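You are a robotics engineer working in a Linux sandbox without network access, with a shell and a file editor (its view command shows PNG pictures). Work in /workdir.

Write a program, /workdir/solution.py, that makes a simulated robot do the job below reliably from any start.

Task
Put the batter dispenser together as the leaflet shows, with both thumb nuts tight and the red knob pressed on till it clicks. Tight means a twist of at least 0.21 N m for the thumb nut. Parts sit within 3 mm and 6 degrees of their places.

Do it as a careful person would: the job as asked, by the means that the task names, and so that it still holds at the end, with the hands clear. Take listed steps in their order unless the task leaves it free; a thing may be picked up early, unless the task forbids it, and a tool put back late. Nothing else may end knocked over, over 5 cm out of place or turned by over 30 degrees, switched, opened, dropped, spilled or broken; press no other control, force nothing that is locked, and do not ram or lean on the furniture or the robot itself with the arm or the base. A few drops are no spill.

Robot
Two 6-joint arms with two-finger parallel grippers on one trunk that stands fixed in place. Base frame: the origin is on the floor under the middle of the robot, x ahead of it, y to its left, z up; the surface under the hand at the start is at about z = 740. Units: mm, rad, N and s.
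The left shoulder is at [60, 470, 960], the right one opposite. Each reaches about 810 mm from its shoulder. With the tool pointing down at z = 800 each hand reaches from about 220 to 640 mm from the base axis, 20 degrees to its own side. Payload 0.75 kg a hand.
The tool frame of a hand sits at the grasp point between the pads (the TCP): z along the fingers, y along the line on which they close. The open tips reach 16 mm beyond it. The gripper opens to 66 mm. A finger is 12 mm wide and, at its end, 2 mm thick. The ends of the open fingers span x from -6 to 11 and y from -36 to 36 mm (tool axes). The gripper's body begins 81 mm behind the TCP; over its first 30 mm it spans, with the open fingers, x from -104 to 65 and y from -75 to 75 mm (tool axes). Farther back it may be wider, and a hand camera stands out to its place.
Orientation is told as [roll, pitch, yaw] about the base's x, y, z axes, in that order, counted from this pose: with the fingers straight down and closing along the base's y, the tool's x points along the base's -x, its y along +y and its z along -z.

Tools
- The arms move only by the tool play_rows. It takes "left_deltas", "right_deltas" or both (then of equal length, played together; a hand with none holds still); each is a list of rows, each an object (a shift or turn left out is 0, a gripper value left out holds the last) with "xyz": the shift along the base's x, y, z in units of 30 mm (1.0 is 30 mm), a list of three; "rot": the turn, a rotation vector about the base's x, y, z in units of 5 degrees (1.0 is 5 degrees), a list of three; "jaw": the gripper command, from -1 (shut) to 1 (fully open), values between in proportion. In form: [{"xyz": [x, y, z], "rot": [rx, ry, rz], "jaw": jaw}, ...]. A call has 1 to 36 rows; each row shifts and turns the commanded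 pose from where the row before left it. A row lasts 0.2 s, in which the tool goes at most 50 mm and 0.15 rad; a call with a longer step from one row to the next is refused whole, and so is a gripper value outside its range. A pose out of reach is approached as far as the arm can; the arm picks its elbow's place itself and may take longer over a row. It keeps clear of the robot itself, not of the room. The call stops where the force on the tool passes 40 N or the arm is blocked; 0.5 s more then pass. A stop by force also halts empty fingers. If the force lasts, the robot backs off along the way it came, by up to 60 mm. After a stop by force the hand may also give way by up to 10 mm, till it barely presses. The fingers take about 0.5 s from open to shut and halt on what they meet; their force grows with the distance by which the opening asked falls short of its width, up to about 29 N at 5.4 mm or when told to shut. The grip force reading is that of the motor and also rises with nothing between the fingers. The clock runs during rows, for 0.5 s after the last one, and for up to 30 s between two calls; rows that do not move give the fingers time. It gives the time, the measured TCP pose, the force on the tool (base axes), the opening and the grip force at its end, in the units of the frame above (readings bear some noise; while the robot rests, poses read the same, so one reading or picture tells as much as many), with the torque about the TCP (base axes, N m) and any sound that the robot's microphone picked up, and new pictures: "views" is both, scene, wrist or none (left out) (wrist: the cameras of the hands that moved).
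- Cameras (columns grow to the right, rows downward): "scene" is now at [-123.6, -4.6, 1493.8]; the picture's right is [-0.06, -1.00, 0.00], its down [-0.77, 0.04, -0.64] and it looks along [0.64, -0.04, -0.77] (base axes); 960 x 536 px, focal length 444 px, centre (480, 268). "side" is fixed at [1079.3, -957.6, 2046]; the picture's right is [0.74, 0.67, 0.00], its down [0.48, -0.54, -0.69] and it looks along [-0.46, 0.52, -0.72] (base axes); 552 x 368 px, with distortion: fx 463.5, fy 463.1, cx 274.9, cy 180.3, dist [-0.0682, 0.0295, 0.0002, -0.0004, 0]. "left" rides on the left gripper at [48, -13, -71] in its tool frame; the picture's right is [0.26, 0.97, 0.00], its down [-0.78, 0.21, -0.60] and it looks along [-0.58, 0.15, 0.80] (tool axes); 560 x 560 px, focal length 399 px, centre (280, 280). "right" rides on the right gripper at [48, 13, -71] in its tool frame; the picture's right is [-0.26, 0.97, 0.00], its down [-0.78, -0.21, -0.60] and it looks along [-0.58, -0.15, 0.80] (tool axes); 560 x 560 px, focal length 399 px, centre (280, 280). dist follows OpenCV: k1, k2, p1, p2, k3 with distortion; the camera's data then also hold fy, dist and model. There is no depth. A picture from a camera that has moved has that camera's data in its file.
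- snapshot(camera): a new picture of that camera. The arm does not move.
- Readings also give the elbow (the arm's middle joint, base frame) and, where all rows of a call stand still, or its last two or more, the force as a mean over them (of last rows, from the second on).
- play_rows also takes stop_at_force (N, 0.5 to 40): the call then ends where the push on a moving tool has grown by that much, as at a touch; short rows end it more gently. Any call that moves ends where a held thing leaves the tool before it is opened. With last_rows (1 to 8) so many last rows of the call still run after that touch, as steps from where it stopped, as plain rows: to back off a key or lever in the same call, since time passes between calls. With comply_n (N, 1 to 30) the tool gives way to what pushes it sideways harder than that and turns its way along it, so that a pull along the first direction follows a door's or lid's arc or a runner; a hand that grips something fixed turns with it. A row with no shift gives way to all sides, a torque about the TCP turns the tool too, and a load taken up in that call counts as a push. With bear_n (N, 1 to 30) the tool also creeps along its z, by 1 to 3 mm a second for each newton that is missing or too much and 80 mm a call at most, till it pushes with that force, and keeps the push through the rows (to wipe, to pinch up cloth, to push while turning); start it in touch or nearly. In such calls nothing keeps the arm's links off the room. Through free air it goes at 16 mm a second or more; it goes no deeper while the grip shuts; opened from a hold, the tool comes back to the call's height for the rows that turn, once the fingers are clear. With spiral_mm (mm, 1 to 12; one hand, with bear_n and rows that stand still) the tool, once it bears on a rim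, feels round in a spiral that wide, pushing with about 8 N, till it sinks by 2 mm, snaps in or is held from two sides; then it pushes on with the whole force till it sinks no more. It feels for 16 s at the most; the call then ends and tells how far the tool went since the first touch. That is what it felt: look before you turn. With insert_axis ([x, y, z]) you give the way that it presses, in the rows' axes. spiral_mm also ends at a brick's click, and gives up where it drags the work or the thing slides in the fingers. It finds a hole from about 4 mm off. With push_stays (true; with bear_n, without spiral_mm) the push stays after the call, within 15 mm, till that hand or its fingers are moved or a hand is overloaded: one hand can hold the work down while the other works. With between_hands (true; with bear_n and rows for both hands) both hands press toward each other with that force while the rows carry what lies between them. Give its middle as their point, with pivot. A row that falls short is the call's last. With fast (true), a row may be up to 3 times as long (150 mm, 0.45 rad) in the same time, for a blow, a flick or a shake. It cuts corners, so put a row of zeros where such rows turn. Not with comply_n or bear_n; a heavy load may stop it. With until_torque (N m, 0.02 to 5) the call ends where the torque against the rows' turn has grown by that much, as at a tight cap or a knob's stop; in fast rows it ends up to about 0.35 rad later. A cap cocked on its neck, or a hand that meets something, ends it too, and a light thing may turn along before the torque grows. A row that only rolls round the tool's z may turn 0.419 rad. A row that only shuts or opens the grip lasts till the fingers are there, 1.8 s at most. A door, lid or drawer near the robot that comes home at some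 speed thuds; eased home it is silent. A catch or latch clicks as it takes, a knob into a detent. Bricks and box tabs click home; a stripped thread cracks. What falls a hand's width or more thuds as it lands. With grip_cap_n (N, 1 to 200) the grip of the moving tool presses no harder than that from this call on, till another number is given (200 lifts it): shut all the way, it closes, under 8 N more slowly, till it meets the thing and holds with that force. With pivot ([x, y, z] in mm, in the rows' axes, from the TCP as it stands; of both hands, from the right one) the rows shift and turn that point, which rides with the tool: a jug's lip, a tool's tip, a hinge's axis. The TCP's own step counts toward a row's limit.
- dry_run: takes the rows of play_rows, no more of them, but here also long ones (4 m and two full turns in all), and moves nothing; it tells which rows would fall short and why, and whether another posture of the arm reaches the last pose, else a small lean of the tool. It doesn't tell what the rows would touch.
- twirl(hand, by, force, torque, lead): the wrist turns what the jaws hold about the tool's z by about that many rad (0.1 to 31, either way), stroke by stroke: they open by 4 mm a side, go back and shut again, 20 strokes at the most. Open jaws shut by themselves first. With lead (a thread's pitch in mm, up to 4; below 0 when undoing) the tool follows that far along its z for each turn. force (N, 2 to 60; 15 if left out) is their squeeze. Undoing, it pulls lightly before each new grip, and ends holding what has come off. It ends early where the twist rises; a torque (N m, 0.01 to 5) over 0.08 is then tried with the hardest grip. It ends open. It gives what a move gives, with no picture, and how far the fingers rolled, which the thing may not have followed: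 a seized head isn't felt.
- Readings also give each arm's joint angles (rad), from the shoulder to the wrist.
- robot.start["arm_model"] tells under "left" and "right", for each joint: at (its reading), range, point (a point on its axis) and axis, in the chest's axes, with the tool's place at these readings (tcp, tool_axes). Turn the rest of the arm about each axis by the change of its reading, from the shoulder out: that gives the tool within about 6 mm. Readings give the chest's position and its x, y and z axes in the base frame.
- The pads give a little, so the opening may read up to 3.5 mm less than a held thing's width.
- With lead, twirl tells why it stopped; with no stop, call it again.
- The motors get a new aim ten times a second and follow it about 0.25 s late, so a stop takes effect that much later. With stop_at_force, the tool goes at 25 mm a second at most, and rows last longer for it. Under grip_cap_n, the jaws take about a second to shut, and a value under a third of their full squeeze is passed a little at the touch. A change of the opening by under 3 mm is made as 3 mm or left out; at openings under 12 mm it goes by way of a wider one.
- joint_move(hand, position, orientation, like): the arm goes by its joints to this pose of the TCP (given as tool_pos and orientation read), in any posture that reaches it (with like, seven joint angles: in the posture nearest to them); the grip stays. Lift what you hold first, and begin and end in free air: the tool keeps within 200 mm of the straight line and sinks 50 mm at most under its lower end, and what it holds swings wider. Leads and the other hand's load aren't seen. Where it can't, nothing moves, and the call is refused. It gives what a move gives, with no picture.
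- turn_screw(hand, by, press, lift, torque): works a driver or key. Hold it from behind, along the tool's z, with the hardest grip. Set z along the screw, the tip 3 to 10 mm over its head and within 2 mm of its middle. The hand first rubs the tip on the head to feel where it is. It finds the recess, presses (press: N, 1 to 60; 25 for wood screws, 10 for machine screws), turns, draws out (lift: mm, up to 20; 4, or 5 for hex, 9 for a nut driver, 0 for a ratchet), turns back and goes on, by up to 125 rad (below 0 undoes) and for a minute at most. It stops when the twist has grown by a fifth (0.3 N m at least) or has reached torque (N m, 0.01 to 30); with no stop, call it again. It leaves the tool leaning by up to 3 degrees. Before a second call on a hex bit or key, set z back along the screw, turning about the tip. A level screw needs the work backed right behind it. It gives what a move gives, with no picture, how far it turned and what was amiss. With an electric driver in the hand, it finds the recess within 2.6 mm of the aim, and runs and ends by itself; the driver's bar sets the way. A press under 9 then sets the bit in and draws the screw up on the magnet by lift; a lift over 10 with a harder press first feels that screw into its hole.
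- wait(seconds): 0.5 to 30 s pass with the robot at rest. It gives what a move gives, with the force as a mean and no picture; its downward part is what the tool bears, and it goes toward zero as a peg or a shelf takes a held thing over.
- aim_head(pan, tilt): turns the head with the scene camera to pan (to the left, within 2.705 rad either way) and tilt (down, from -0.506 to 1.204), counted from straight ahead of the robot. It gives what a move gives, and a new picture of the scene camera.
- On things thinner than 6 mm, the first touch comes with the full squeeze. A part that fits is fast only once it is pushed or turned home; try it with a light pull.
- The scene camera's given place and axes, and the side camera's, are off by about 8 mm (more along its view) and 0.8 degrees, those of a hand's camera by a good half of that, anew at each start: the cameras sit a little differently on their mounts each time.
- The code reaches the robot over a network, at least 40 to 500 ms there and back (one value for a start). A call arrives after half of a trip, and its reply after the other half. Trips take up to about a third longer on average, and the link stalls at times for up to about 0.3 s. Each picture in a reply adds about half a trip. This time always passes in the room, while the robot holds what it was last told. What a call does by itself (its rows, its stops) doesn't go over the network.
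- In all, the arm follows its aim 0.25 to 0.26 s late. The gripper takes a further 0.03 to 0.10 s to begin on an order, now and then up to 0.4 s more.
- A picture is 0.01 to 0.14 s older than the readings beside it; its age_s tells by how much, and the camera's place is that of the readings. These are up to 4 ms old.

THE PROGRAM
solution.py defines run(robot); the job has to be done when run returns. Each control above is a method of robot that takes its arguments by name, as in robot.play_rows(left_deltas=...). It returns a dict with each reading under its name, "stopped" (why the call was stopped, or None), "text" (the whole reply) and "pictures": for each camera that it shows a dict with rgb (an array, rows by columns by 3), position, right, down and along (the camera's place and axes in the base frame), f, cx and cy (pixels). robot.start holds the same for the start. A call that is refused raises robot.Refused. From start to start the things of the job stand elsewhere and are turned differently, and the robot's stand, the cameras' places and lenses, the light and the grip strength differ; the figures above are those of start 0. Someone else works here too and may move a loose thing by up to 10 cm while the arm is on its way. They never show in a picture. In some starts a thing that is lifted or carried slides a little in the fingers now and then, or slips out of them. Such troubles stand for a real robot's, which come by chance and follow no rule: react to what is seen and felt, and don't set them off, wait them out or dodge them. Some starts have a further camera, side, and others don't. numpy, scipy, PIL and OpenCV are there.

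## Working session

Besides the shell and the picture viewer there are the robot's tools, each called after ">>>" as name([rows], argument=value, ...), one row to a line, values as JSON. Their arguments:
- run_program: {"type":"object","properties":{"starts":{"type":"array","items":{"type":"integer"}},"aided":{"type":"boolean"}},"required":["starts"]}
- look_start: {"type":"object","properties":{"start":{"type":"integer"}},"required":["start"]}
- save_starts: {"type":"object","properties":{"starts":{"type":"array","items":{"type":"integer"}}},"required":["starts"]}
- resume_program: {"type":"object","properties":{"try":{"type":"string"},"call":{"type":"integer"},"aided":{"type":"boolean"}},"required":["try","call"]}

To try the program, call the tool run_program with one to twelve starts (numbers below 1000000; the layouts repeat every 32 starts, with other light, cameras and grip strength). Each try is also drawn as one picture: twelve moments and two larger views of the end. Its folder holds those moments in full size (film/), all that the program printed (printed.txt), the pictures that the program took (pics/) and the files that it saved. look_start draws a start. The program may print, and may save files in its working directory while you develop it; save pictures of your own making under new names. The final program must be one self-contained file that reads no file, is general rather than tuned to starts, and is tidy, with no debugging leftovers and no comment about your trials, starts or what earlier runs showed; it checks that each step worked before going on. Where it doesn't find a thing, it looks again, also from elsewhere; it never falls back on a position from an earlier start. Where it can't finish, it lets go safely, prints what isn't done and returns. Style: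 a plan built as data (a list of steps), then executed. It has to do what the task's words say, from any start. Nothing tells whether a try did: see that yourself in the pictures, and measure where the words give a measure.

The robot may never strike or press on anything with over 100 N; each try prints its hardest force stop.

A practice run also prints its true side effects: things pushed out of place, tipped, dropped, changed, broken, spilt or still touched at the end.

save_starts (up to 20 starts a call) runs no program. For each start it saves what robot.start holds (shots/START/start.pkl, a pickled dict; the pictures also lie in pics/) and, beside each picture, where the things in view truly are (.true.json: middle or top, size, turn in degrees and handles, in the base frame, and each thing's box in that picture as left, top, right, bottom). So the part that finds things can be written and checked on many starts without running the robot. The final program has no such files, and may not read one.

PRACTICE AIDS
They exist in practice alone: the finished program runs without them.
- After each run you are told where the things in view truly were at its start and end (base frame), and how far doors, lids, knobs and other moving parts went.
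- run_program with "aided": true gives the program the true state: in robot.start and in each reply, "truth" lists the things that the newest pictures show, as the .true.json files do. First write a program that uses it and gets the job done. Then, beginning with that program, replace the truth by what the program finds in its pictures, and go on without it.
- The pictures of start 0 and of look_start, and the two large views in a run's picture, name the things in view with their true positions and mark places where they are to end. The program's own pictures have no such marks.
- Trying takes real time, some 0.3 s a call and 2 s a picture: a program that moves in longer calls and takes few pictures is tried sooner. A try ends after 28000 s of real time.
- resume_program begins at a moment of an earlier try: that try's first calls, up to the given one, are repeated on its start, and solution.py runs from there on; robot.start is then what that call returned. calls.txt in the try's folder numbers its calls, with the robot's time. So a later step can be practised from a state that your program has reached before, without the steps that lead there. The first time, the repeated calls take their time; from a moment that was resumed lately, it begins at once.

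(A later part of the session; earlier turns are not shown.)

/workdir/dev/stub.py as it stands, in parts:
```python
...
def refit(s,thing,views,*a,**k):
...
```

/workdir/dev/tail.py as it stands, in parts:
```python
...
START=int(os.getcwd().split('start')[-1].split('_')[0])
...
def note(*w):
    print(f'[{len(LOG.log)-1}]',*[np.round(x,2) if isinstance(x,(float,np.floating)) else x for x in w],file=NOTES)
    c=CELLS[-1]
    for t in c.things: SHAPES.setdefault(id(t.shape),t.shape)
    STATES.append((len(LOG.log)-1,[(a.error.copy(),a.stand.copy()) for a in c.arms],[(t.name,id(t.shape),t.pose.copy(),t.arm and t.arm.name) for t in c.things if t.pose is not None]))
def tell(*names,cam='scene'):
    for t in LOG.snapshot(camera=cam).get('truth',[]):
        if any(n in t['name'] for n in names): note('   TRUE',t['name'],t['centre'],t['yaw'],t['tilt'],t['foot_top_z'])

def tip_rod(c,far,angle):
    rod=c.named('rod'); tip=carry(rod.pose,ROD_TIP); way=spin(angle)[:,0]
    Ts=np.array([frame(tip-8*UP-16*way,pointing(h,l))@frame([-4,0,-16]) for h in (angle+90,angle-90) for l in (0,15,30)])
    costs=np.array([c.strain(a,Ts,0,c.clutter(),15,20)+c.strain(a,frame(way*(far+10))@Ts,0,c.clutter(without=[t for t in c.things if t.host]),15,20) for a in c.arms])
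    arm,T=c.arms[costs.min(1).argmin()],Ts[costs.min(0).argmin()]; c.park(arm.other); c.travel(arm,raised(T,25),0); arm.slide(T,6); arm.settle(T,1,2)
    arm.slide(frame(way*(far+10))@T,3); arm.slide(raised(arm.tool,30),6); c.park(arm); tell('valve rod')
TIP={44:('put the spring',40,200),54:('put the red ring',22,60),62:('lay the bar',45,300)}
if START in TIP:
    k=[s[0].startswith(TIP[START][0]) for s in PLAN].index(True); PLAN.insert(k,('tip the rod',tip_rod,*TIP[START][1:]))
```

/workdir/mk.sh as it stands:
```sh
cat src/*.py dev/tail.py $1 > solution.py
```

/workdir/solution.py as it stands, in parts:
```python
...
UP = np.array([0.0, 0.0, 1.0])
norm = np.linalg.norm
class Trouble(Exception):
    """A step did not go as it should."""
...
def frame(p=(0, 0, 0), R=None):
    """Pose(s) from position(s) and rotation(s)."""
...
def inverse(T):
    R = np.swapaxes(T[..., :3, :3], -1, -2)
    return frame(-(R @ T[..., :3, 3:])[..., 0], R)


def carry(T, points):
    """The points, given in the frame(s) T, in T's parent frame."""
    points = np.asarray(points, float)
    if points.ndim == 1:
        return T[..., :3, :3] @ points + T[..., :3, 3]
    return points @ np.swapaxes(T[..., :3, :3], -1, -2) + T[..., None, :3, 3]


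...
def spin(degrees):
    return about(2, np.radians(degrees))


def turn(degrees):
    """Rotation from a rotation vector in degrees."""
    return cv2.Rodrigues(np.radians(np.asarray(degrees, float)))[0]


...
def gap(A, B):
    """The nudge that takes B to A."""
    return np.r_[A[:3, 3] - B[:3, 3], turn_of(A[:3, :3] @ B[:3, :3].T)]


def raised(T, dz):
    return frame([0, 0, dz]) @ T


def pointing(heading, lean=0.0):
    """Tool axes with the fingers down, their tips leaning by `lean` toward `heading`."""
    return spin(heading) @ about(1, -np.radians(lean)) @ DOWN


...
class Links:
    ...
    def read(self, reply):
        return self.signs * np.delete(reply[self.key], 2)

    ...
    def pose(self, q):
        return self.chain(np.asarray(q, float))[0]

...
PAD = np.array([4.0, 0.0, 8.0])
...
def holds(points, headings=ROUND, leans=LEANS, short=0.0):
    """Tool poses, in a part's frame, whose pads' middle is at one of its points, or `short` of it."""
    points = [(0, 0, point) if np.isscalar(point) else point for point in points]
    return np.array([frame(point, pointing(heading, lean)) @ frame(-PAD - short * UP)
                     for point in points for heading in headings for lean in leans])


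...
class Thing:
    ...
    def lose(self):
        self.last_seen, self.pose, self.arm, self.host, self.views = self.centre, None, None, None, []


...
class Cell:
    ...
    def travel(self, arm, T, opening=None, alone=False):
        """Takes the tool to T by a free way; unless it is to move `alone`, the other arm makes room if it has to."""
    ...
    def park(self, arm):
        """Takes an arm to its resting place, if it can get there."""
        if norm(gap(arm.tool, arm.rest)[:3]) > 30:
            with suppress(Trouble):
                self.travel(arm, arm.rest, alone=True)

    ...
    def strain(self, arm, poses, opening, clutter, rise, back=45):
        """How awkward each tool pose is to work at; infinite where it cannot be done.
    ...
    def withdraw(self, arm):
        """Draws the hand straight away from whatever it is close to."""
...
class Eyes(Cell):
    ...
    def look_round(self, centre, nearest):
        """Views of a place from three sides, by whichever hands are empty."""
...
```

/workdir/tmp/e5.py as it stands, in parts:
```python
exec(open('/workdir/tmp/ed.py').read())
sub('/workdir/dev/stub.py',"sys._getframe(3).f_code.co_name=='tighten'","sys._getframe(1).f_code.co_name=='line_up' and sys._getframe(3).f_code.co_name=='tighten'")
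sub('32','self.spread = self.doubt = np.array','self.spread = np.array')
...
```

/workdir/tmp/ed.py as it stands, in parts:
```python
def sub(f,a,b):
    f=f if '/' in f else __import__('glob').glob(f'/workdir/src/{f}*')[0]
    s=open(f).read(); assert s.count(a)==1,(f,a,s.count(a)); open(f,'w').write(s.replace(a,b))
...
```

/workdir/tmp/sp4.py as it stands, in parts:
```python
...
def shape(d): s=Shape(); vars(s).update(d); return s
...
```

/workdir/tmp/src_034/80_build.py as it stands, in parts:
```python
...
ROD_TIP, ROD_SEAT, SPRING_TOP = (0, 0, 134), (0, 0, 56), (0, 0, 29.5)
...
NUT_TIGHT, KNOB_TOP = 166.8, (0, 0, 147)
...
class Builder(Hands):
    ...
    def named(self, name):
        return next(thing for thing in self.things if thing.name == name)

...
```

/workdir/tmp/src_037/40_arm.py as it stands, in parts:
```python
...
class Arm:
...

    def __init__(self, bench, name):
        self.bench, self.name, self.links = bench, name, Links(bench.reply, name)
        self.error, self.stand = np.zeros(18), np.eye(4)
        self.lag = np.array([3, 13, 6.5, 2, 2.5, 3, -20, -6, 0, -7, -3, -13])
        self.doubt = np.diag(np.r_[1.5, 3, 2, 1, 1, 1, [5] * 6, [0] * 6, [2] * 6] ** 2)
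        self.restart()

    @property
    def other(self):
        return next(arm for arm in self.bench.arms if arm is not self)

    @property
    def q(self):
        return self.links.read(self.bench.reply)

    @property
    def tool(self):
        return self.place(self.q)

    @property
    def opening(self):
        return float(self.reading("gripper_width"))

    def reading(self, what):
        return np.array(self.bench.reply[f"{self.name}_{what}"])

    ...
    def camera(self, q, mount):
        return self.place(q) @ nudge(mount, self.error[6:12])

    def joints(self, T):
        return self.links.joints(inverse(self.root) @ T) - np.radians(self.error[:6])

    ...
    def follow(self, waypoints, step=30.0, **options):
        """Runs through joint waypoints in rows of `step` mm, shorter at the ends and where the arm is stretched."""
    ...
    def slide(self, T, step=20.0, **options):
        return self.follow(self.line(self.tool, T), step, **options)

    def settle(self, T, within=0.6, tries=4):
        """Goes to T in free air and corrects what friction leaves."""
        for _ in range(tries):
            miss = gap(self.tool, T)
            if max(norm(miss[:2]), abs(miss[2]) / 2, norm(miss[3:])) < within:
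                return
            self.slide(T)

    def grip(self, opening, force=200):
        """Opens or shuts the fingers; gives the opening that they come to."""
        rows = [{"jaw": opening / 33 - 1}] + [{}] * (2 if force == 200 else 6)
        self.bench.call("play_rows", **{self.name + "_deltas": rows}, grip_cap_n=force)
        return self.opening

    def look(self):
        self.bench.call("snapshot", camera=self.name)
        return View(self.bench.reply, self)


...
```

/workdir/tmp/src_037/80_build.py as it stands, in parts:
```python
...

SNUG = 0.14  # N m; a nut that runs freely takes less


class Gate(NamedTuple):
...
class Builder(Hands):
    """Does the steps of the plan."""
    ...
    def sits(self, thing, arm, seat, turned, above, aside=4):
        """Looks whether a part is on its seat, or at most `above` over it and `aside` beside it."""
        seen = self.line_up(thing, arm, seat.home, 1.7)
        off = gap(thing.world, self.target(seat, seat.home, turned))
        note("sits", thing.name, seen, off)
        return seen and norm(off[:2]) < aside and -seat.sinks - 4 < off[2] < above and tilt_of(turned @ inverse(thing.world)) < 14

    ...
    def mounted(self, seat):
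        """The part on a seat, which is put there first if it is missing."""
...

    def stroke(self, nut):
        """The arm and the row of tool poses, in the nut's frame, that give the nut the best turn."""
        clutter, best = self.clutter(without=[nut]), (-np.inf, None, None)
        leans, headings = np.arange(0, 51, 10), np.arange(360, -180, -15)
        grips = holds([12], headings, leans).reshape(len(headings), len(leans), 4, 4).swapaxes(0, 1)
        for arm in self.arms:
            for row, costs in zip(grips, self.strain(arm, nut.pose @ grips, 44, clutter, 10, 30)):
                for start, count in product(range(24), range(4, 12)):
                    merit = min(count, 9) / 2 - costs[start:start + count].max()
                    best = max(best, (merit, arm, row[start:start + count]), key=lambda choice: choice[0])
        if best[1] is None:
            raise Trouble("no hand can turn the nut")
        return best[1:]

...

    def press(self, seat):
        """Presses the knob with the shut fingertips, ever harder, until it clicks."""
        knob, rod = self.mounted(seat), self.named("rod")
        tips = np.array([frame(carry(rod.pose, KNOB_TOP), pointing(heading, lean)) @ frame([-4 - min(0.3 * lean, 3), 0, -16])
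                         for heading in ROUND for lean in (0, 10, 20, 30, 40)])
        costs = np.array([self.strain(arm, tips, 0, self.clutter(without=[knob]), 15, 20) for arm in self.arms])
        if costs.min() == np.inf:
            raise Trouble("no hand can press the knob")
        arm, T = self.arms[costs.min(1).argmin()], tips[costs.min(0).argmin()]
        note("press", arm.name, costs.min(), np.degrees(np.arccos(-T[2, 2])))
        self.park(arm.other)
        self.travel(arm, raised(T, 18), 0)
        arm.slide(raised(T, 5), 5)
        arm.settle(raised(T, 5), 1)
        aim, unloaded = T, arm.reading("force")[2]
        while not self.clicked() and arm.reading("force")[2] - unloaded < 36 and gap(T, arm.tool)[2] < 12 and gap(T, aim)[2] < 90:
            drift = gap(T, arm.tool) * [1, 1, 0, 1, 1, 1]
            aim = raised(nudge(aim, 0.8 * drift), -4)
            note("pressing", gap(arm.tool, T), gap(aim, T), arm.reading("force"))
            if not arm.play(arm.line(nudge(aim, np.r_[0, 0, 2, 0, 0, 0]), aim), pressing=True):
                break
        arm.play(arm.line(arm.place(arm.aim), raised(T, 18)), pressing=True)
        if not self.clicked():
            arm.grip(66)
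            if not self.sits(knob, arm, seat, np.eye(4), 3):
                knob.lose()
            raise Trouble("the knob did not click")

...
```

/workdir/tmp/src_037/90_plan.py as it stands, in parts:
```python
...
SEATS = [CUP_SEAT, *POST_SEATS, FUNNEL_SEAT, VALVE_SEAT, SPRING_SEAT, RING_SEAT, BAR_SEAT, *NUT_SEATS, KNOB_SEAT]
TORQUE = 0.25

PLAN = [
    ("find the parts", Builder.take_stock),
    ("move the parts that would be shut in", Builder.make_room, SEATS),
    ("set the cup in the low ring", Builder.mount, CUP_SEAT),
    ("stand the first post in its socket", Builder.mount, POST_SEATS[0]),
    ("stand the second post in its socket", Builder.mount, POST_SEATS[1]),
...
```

```bash
cd /workdir; cat tmp/ed.py; python3 - <<'E'
exec(open('/workdir/tmp/ed.py').read())
s=open('src/80_build.py').read()
a=s.index('    def stroke(self, nut):'); b=s.index('    def press(self, seat):')
new='''    def stroke(self, nut, counts, slant):
        """The arm and the row of tool poses, in the nut's frame, that give the nut the best turn.

        The row has one of the `counts` of poses; `slant` is what each degree of the tool's lean counts against it.
        """
        clutter, best = self.clutter(without=[nut]), (-np.inf, None, None)
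        leans, headings = np.arange(0, 51, 10), np.arange(360, -180, -15)
        grips = holds([12], headings, leans, short=2).reshape(len(headings), len(leans), 4, 4).swapaxes(0, 1)
        for arm in self.arms:
            for lean, row, costs in zip(leans, grips, self.strain(arm, nut.pose @ grips, 44, clutter, 10, 30)):
                for start, count in product(range(24), counts):
                    merit = count / 2 - costs[start:start + count].max() - slant * lean
                    best = max(best, (merit, arm, row[start:start + count]), key=lambda choice: choice[0])
        if best[1] is None:
            raise Trouble("no hand can turn the nut")
        return best[1:]

    def nut_height(self, nut):
        """How far a nut still is from lying on the bar."""
        return inverse(nut.host.pose)[2] @ nut.pose[:, 3] - NUT_TIGHT

    def sight(self, nut, arm):
        """Betters the place of an upright nut by the hand's own camera."""
        upright = nut.pose[:3, :3]
        self.refit(nut, [arm.look()], (1, 3), 0.45, 0.6)
        nut.pose = frame(nut.centre - upright @ nut.shape.middle, upright)

    def twist(self, nut, arm, grips, step, **limit):
        """Grips a nut and turns it along the grips; tells whether the turn was made to its end."""
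        arm.slide(nut.pose @ grips[0], 8)
        arm.settle(nut.pose @ grips[0], 1.2, 2)
        width = arm.grip(0, SQUEEZE)
        if abs(width - nut.kind.width) > 3.5:
            arm.grip(44)
            self.withdraw(arm)
            self.doubted = True
            if width < 10 and not self.refit(nut, self.look_round(nut.centre, 130), good=0.45):
                nut.lose()
            raise Trouble("the fingers missed the nut")
        return arm.follow(arm.joints(nut.pose @ grips[1:]), step, pressing=True, **limit)

    def turn_back(self, nut, arm, grips):
        """Lets go of a nut and goes back along the grips; where the hand was drawn aside, it looks for the nut anew."""
        turns = -gap(arm.tool, nut.pose @ grips[0])[5] / 360
        aside = norm((carry(arm.tool, PAD) - nut.centre)[:2])
        note("turn", turns * 360, aside, arm.torque, (self.bench.reply["stopped"] or "")[:60])
        nut.pose = raised(nut.pose, -min(turns, max(self.nut_height(nut), 0)))
        arm.grip(44)
        arm.follow(arm.joints(nut.pose @ grips[:max(1, int(24 * turns))][::-1]))
        if aside > 3.5:
            self.sight(nut, arm)

    def run_down(self, nut, arm, grips):
        """Spins a nut down for a few turns, or until it resists; tells whether it does."""
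        stiff = 0
        for _ in range(80 // (len(grips) - 1)):
            stiff = 0 if self.twist(nut, arm, grips, 30, until_torque=SNUG) else stiff + 1
            self.turn_back(nut, arm, grips)
            if stiff == 2 or stiff and self.nut_height(nut) < 1:
                return True
        return False

    def pull(self, nut, arm, grips):
        """Turns a nut on as far as the fingers can without slipping; gives the twist that it takes.

        That is what the wrist bears then, less what it bears on gripping the nut anew.
        """
        self.twist(nut, arm, grips, 15)
        loaded = arm.torque
        arm.grip(34)
        note("open", arm.torque)
        arm.grip(0, SQUEEZE)
        twist = loaded - arm.torque
        note("pull", twist, loaded, arm.torque)
        self.turn_back(nut, arm, grips)
        return twist

    def pull_up(self, nut, arm, grips, torque):
        """Pulls a nut up while it resists; tells whether it came to take the torque over three pulls running."""
        twists = [self.pull(nut, arm, grips) for _ in range(3)]
        while SNUG / 2 < np.mean(twists[-3:]) < torque and len(twists) < 9:
            twists.append(self.pull(nut, arm, grips))
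        return np.mean(twists[-3:]) >= torque

    def go_to_nut(self, nut, seat, counts, slant=0.0):
        """Brings an open hand to the start of the best stroke on a nut; gives the arm and the stroke."""
        height = np.clip(NUT_TIGHT + self.nut_height(nut), NUT_TIGHT, seat.at[2])
        nut.pose = nut.host.pose @ frame([*seat.at[:2], height])
        arm, grips = self.stroke(nut, counts, slant)
        note("stroke", arm.name, len(grips), np.degrees(np.arccos(-grips[0, 2, 2])))
        self.park(arm.other)
        self.travel(arm, nut.pose @ grips[0] @ frame([0, 0, -30]), 44)
        self.sight(nut, arm)
        return arm, grips

    def leave_nut(self, nut, arm, seat):
        """Takes the hand off a nut, and looks how far down it is."""
        self.withdraw(arm)
        if not self.sits(nut, arm, seat, np.eye(4), 3):
            self.doubted = True
            raise Trouble("the nut is not to be seen on its stud")

    def tighten(self, seat, torque):
        """Screws a nut down until it lies on the bar and takes the torque."""
        nut = self.mounted(seat)
        for _ in range(5):
            arm, grips = self.go_to_nut(nut, seat, range(4, 10))
            resists = self.run_down(nut, arm, grips)
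            self.leave_nut(nut, arm, seat)
            if resists:
                arm, grips = self.go_to_nut(nut, seat, [4], 0.08)
                tight = self.pull_up(nut, arm, grips, torque)
                note("TIGHT", tight)
                self.leave_nut(nut, arm, seat)
                if tight and self.nut_height(nut) < 1.6:
                    return
        raise Trouble("the nut does not come tight")

'''
s=s[:a]+new+s[b:]
s=s.replace('''SNUG = 0.14  # N m; a nut that runs freely takes less
''','''SNUG = 0.14  # N m; a nut that runs freely takes less
SQUEEZE = 28  # N; fingers that grip harder may drag the base round rather than slip on a tight nut
''')
open('src/80_build.py','w').write(s)
s=open('src/40_arm.py').read()
s=s.replace('''    def reading(self, what):''','''    @property
    def torque(self):
        """The upright torque on the tool, judged by the last joint alone, which has the least friction."""
        axis = self.links.pose(self.q)[:3, 2]
        return self.reading("wrist_torque") @ axis / axis[2]

    def reading(self, what):''')
open('src/40_arm.py','w').write(s)
s=open('src/90_plan.py').read().replace('TORQUE = 0.25','TORQUE = 0.21'); open('src/90_plan.py','w').write(s)
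s=open('dev/tail.py').read(); a=s.index('def tip_rod')
s=s[:a]+'''def tip_rod(c,far,angle):
    rod=c.named('rod'); tip=carry(rod.pose,ROD_TIP); way=spin(angle)[:,0]; shift=frame(way*(far+10)-13*UP)
    Ts=np.array([frame(tip-9*UP-16*way,pointing(h,l))@frame([-4,0,-16]) for h in (angle+90,angle-90) for l in (0,15,30)])
    costs=np.array([c.strain(a,Ts,0,c.clutter(),15,20)+c.strain(a,frame(way*(far+10))@Ts,0,c.clutter(without=[t for t in c.things if t.host]),15,20) for a in c.arms])
    arm,T=c.arms[costs.min(1).argmin()],Ts[costs.min(0).argmin()]; c.park(arm.other); c.park(arm); arm.grip(0); c.travel(arm,raised(T,25),0); arm.slide(T,6); arm.settle(T,1,2)
    arm.slide(shift@T,3); arm.slide(raised(arm.tool,40),6); c.park(arm); tell('valve rod')
TIP={87:('put the spring',52,200),59:('lay the bar',52,300)}
if START in TIP:
    k=[s[0].startswith(TIP[START][0]) for s in PLAN].index(True); PLAN.insert(k,('tip the rod',lambda c,*a:None if c.__dict__.setdefault('tipped',[]) else (c.tipped.append(1),tip_rod(c,*a)),*TIP[START][1:]))
_pull_up=Builder.pull_up
def pull_more(c,nut,arm,grips,torque):
    global SQUEEZE
    tight=_pull_up(c,nut,arm,grips,torque); keep=SQUEEZE
    try:
        for SQUEEZE in (keep,keep,200,200) if tight or nut.__dict__.setdefault('rounds',[]) else ():
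            note('EXTRA',SQUEEZE); c.pull(nut,arm,grips)
    finally: SQUEEZE=keep
    return tight
Builder.pull_up=pull_more
_tighten=Builder.tighten
def tighten_once(c,seat,torque):
    n=[0]; inner=Builder.pull_up
    def counted(c,*a):
        n[0]+=1; return inner(c,*a) or n[0]>=3
    Builder.pull_up=counted
    try: _tighten(c,seat,torque)
    finally: Builder.pull_up=inner
PLAN[:]=[(s[0],tighten_once,*s[2:]) if s[1] is _tighten else s for s in PLAN]
'''
open('dev/tail.py','w').write(s)
E
sh mk.sh; python3 -m py_compile solution.py; sed -n 1,60p dev/stub.py
```

```text
def sub(f,a,b):
    f=f if '/' in f else __import__('glob').glob(f'/workdir/src/{f}*')[0]
    s=open(f).read(); assert s.count(a)==1,(f,a,s.count(a)); open(f,'w').write(s.replace(a,b))
def between(f,a,b,new):
    f=f if '/' in f else __import__('glob').glob(f'/workdir/src/{f}*')[0]
    s=open(f).read(); i=s.index(a); j=s.index(b,i) if b else len(s); open(f,'w').write(s[:i]+new+s[j:])
"""planner test: perfect arms, no pictures. python3 dev/stub.py [-v] starts"""
exec(open('/workdir/dev/o.py').read()); sys.path.insert(0,'/workdir/tmp'); from tab import truth
N={'dispenser base':'base','batter funnel':'funnel','bridge bar':'bar','drip catcher':'cup','square post':'post','valve rod':'rod','coil spring':'spring','portion ring':'ring','thumb nut':'nut','lift knob':'knob'}
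V='-v' in sys.argv; OUT=[]
def note(*w):
    if V and w[0] not in('hover','peck','sits','turn','pressing','gripped','  lined'): print(*[np.round(x,1) if isinstance(x,(float,np.floating,np.ndarray)) else x for x in w])
    if w[0]=='carry' and w[3]>5: OUT.append(f'{w[1]}:{w[2][0]}{w[3]:.0f}')
    if w[0]=='relay': OUT.append(f'RELAY {w[1]} {w[2]:.0f} t{w[4][4]:.0f}')
    if w[0]=='TROUBLE': OUT.append(f'!!{w[1]}')
    if w[0]=='stroke' and w[2]<7: OUT.append(f'stroke{w[2]}')
    if w[0]=='press' and w[2]>3: OUT.append(f'press{w[2]:.0f}')
def who():
    import traceback
    return label[-12:]+':'+'>'.join(f.name for f in traceback.extract_stack()[-7:-3])
def setq(arm,q):
    arm.bench.reply[arm.links.key]=np.insert(q*arm.links.signs,2,0); arm.aim=q
def play(arm,path,opening=None,pressing=False,**o):
    path=np.array(path); r=arm.bench.reply; r['stopped']=None
    if opening is not None and not C.held(arm): r[arm.name+'_gripper_width']=opening
    fn=sys._getframe(2).f_code.co_name; fn=sys._getframe(3).f_code.co_name if fn=='slide' else fn
    if 'until_torque' in o:
        r['stopped']='torque'; setq(arm,path[1]); return False
    if sys._getframe(1).f_code.co_name=='press': arm.bench.sounds.append('snap'); return True
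    if not pressing:
        tgt=[t for t in C.things if t.pose is not None and t.arm is None and norm(t.centre-arm.tool[:3,3])<t.shape.radius+30] if fn in('twist','press') else []
        cl=C.clutter(arm,without=tgt).clearance(arm,path,arm.opening,C.load(arm) if fn=='travel' else None).min()
        if cl<(2 if fn=='travel' else -0.5): OUT.append(f'close({who()},{cl:.0f})')
    if arm.links.room(path).min()<-0.05: OUT.append(f'limit({who()},{arm.links.room(path).min():.2f},{arm.links.room(path).argmin()}/{len(path)})')
    setq(arm,path[-1]); return True
def grip(arm,opening,force=200):
    if opening==0: opening=min((t for t in C.things if t.pose is not None),key=lambda t:cKDTree(carry(t.world,t.shape.skin)).query(carry(arm.tool,PAD))[0]+30*(t.name=='base')).kind.width
    arm.bench.reply[arm.name+'_gripper_width']=opening; return opening
def look(arm):
    v=copy(arm.first_view); v.joints={a:a.q for a in C.arms}; v.openings={a:a.opening for a in C.arms}; v.locate(); return v
Arm.play,Arm.grip,Arm.look=play,grip,look; Arm.settle=lambda s,T,*a:None
polish=lambda *a,**k:None
def refit(s,thing,views,*a,**k):
    if thing.host and thing.name=='nut' and sys._getframe(1).f_code.co_name=='line_up' and sys._getframe(3).f_code.co_name=='tighten': thing.pose[2,3]=740+NUT_TIGHT
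    if sys._getframe(1).f_code.co_name=='line_up' and not thing.host and thing.name not in('base','rod'):
        l=sys._getframe(1).f_locals
        for m in l['marks']:
            ey=[unit(v.eye-m) for v in views if v.sees((m+8*unit(v.eye-m))[None],C.screens(thing))[0]]
            ang=max([np.degrees(np.arccos(min(1,abs(a@b)))) for a in ey for b in ey]+[0])
            if ang<25 and l['scale']==1 and (len(l['marks'])==1 or not ey): OUT.append(f'views({thing.name},{len(ey)},{ang:.0f})')
    return True
Builder.refit=refit; Builder.confirm=Builder.agree=Builder.inspect=lambda *a:None
R0=dec(load('031_start0')[0])
def world(s):
    global C
    C=c=Builder(Dummy(R0)); T=truth(s); rod=[t for t in T if t['name']=='valve rod'][0]['centre']; d=np.array([rod[0]-435,rod[1]+270,0.])
    lf=([t['centre'][1]-d[1] for t in T if 'leaflet' in t['name'] and 'batter' in t['name']]+[-25])[0]
    c.fixtures=fixture_points(lf-214); c.backdrop=[(LEAFLET,frame([0,lf,0])@LEAFLET_POSE)]
    for a in c.arms: a.stand=frame(-d); setq(a,a.joints(a.rest)); a.first_view.locate()
    T+=[dict(name=n,centre=np.array(p)+d,yaw=0,tilt=0) for k,n,p in[(5,'lift knob',(267,-169,757)),(26,'lift knob',(267,-324,754)),(31,'portion ring',(253,-68,750))] if k==s]
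    for t in T:
        if t['name'] in N:
            th=Thing(N[t['name']]); p=np.array(t['centre'])-d; R=spin(t['yaw'])
            if th.name=='bar': R=min((R@turn([k*t['tilt'],0,0]) for k in(1,-1)),key=lambda R:-R[:2,2]@(p[:2]-[310,-25]))
            elif t['tilt']>60: R=R@turn([t['tilt'],0,0])
            elif t['tilt']:
```

```bash
cd /workdir; python3 - <<'E'
exec(open('/workdir/tmp/ed.py').read())
f='/workdir/dev/stub.py'
sub(f,"if w[0]=='stroke' and w[2]<7: OUT.append(f'stroke{w[2]}')","if w[0]=='stroke': OUT.append(f'{w[1][0]}{w[2]}@{w[3]:.0f}')")
sub(f,"co_name=='tighten': thing.pose","co_name=='leave_nut': thing.pose")
sub(f,"Builder.refit=refit;","_pull=Builder.pull; Builder.pull=lambda *a:0.3+0*_pull(*a)\nBuilder.refit=refit;")
sub(f,"in('twist','press')","in('twist','press','turn_back')")
E
(timeout 560 python3 dev/stub.py 5 16 30 > tmp/st1.txt 2>&1 & timeout 560 python3 dev/stub.py 20 27 31 > tmp/st2.txt 2>&1; wait); cat tmp/st1.txt tmp/st2.txt | cut -c1-400
```

```text
5 | 84s | l9@30 | l4@20 | r9@10 | r4@0
16 | 67s | bar:l7 | nut:r9 | r7@40 | r4@30 | r9@30 | r4@20
30 | 84s | nut:l6 | r8@40 | r4@30 | r9@0 | r4@0
20 | 74s | cup:l6 | l7@40 | l4@30 | nut:l9 | r9@0 | r4@0
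27 | 90s | r5@40 | r4@40 | r9@20 | r4@10
31 | 72s | l9@30 | l4@10 | r9@10 | r4@10
```

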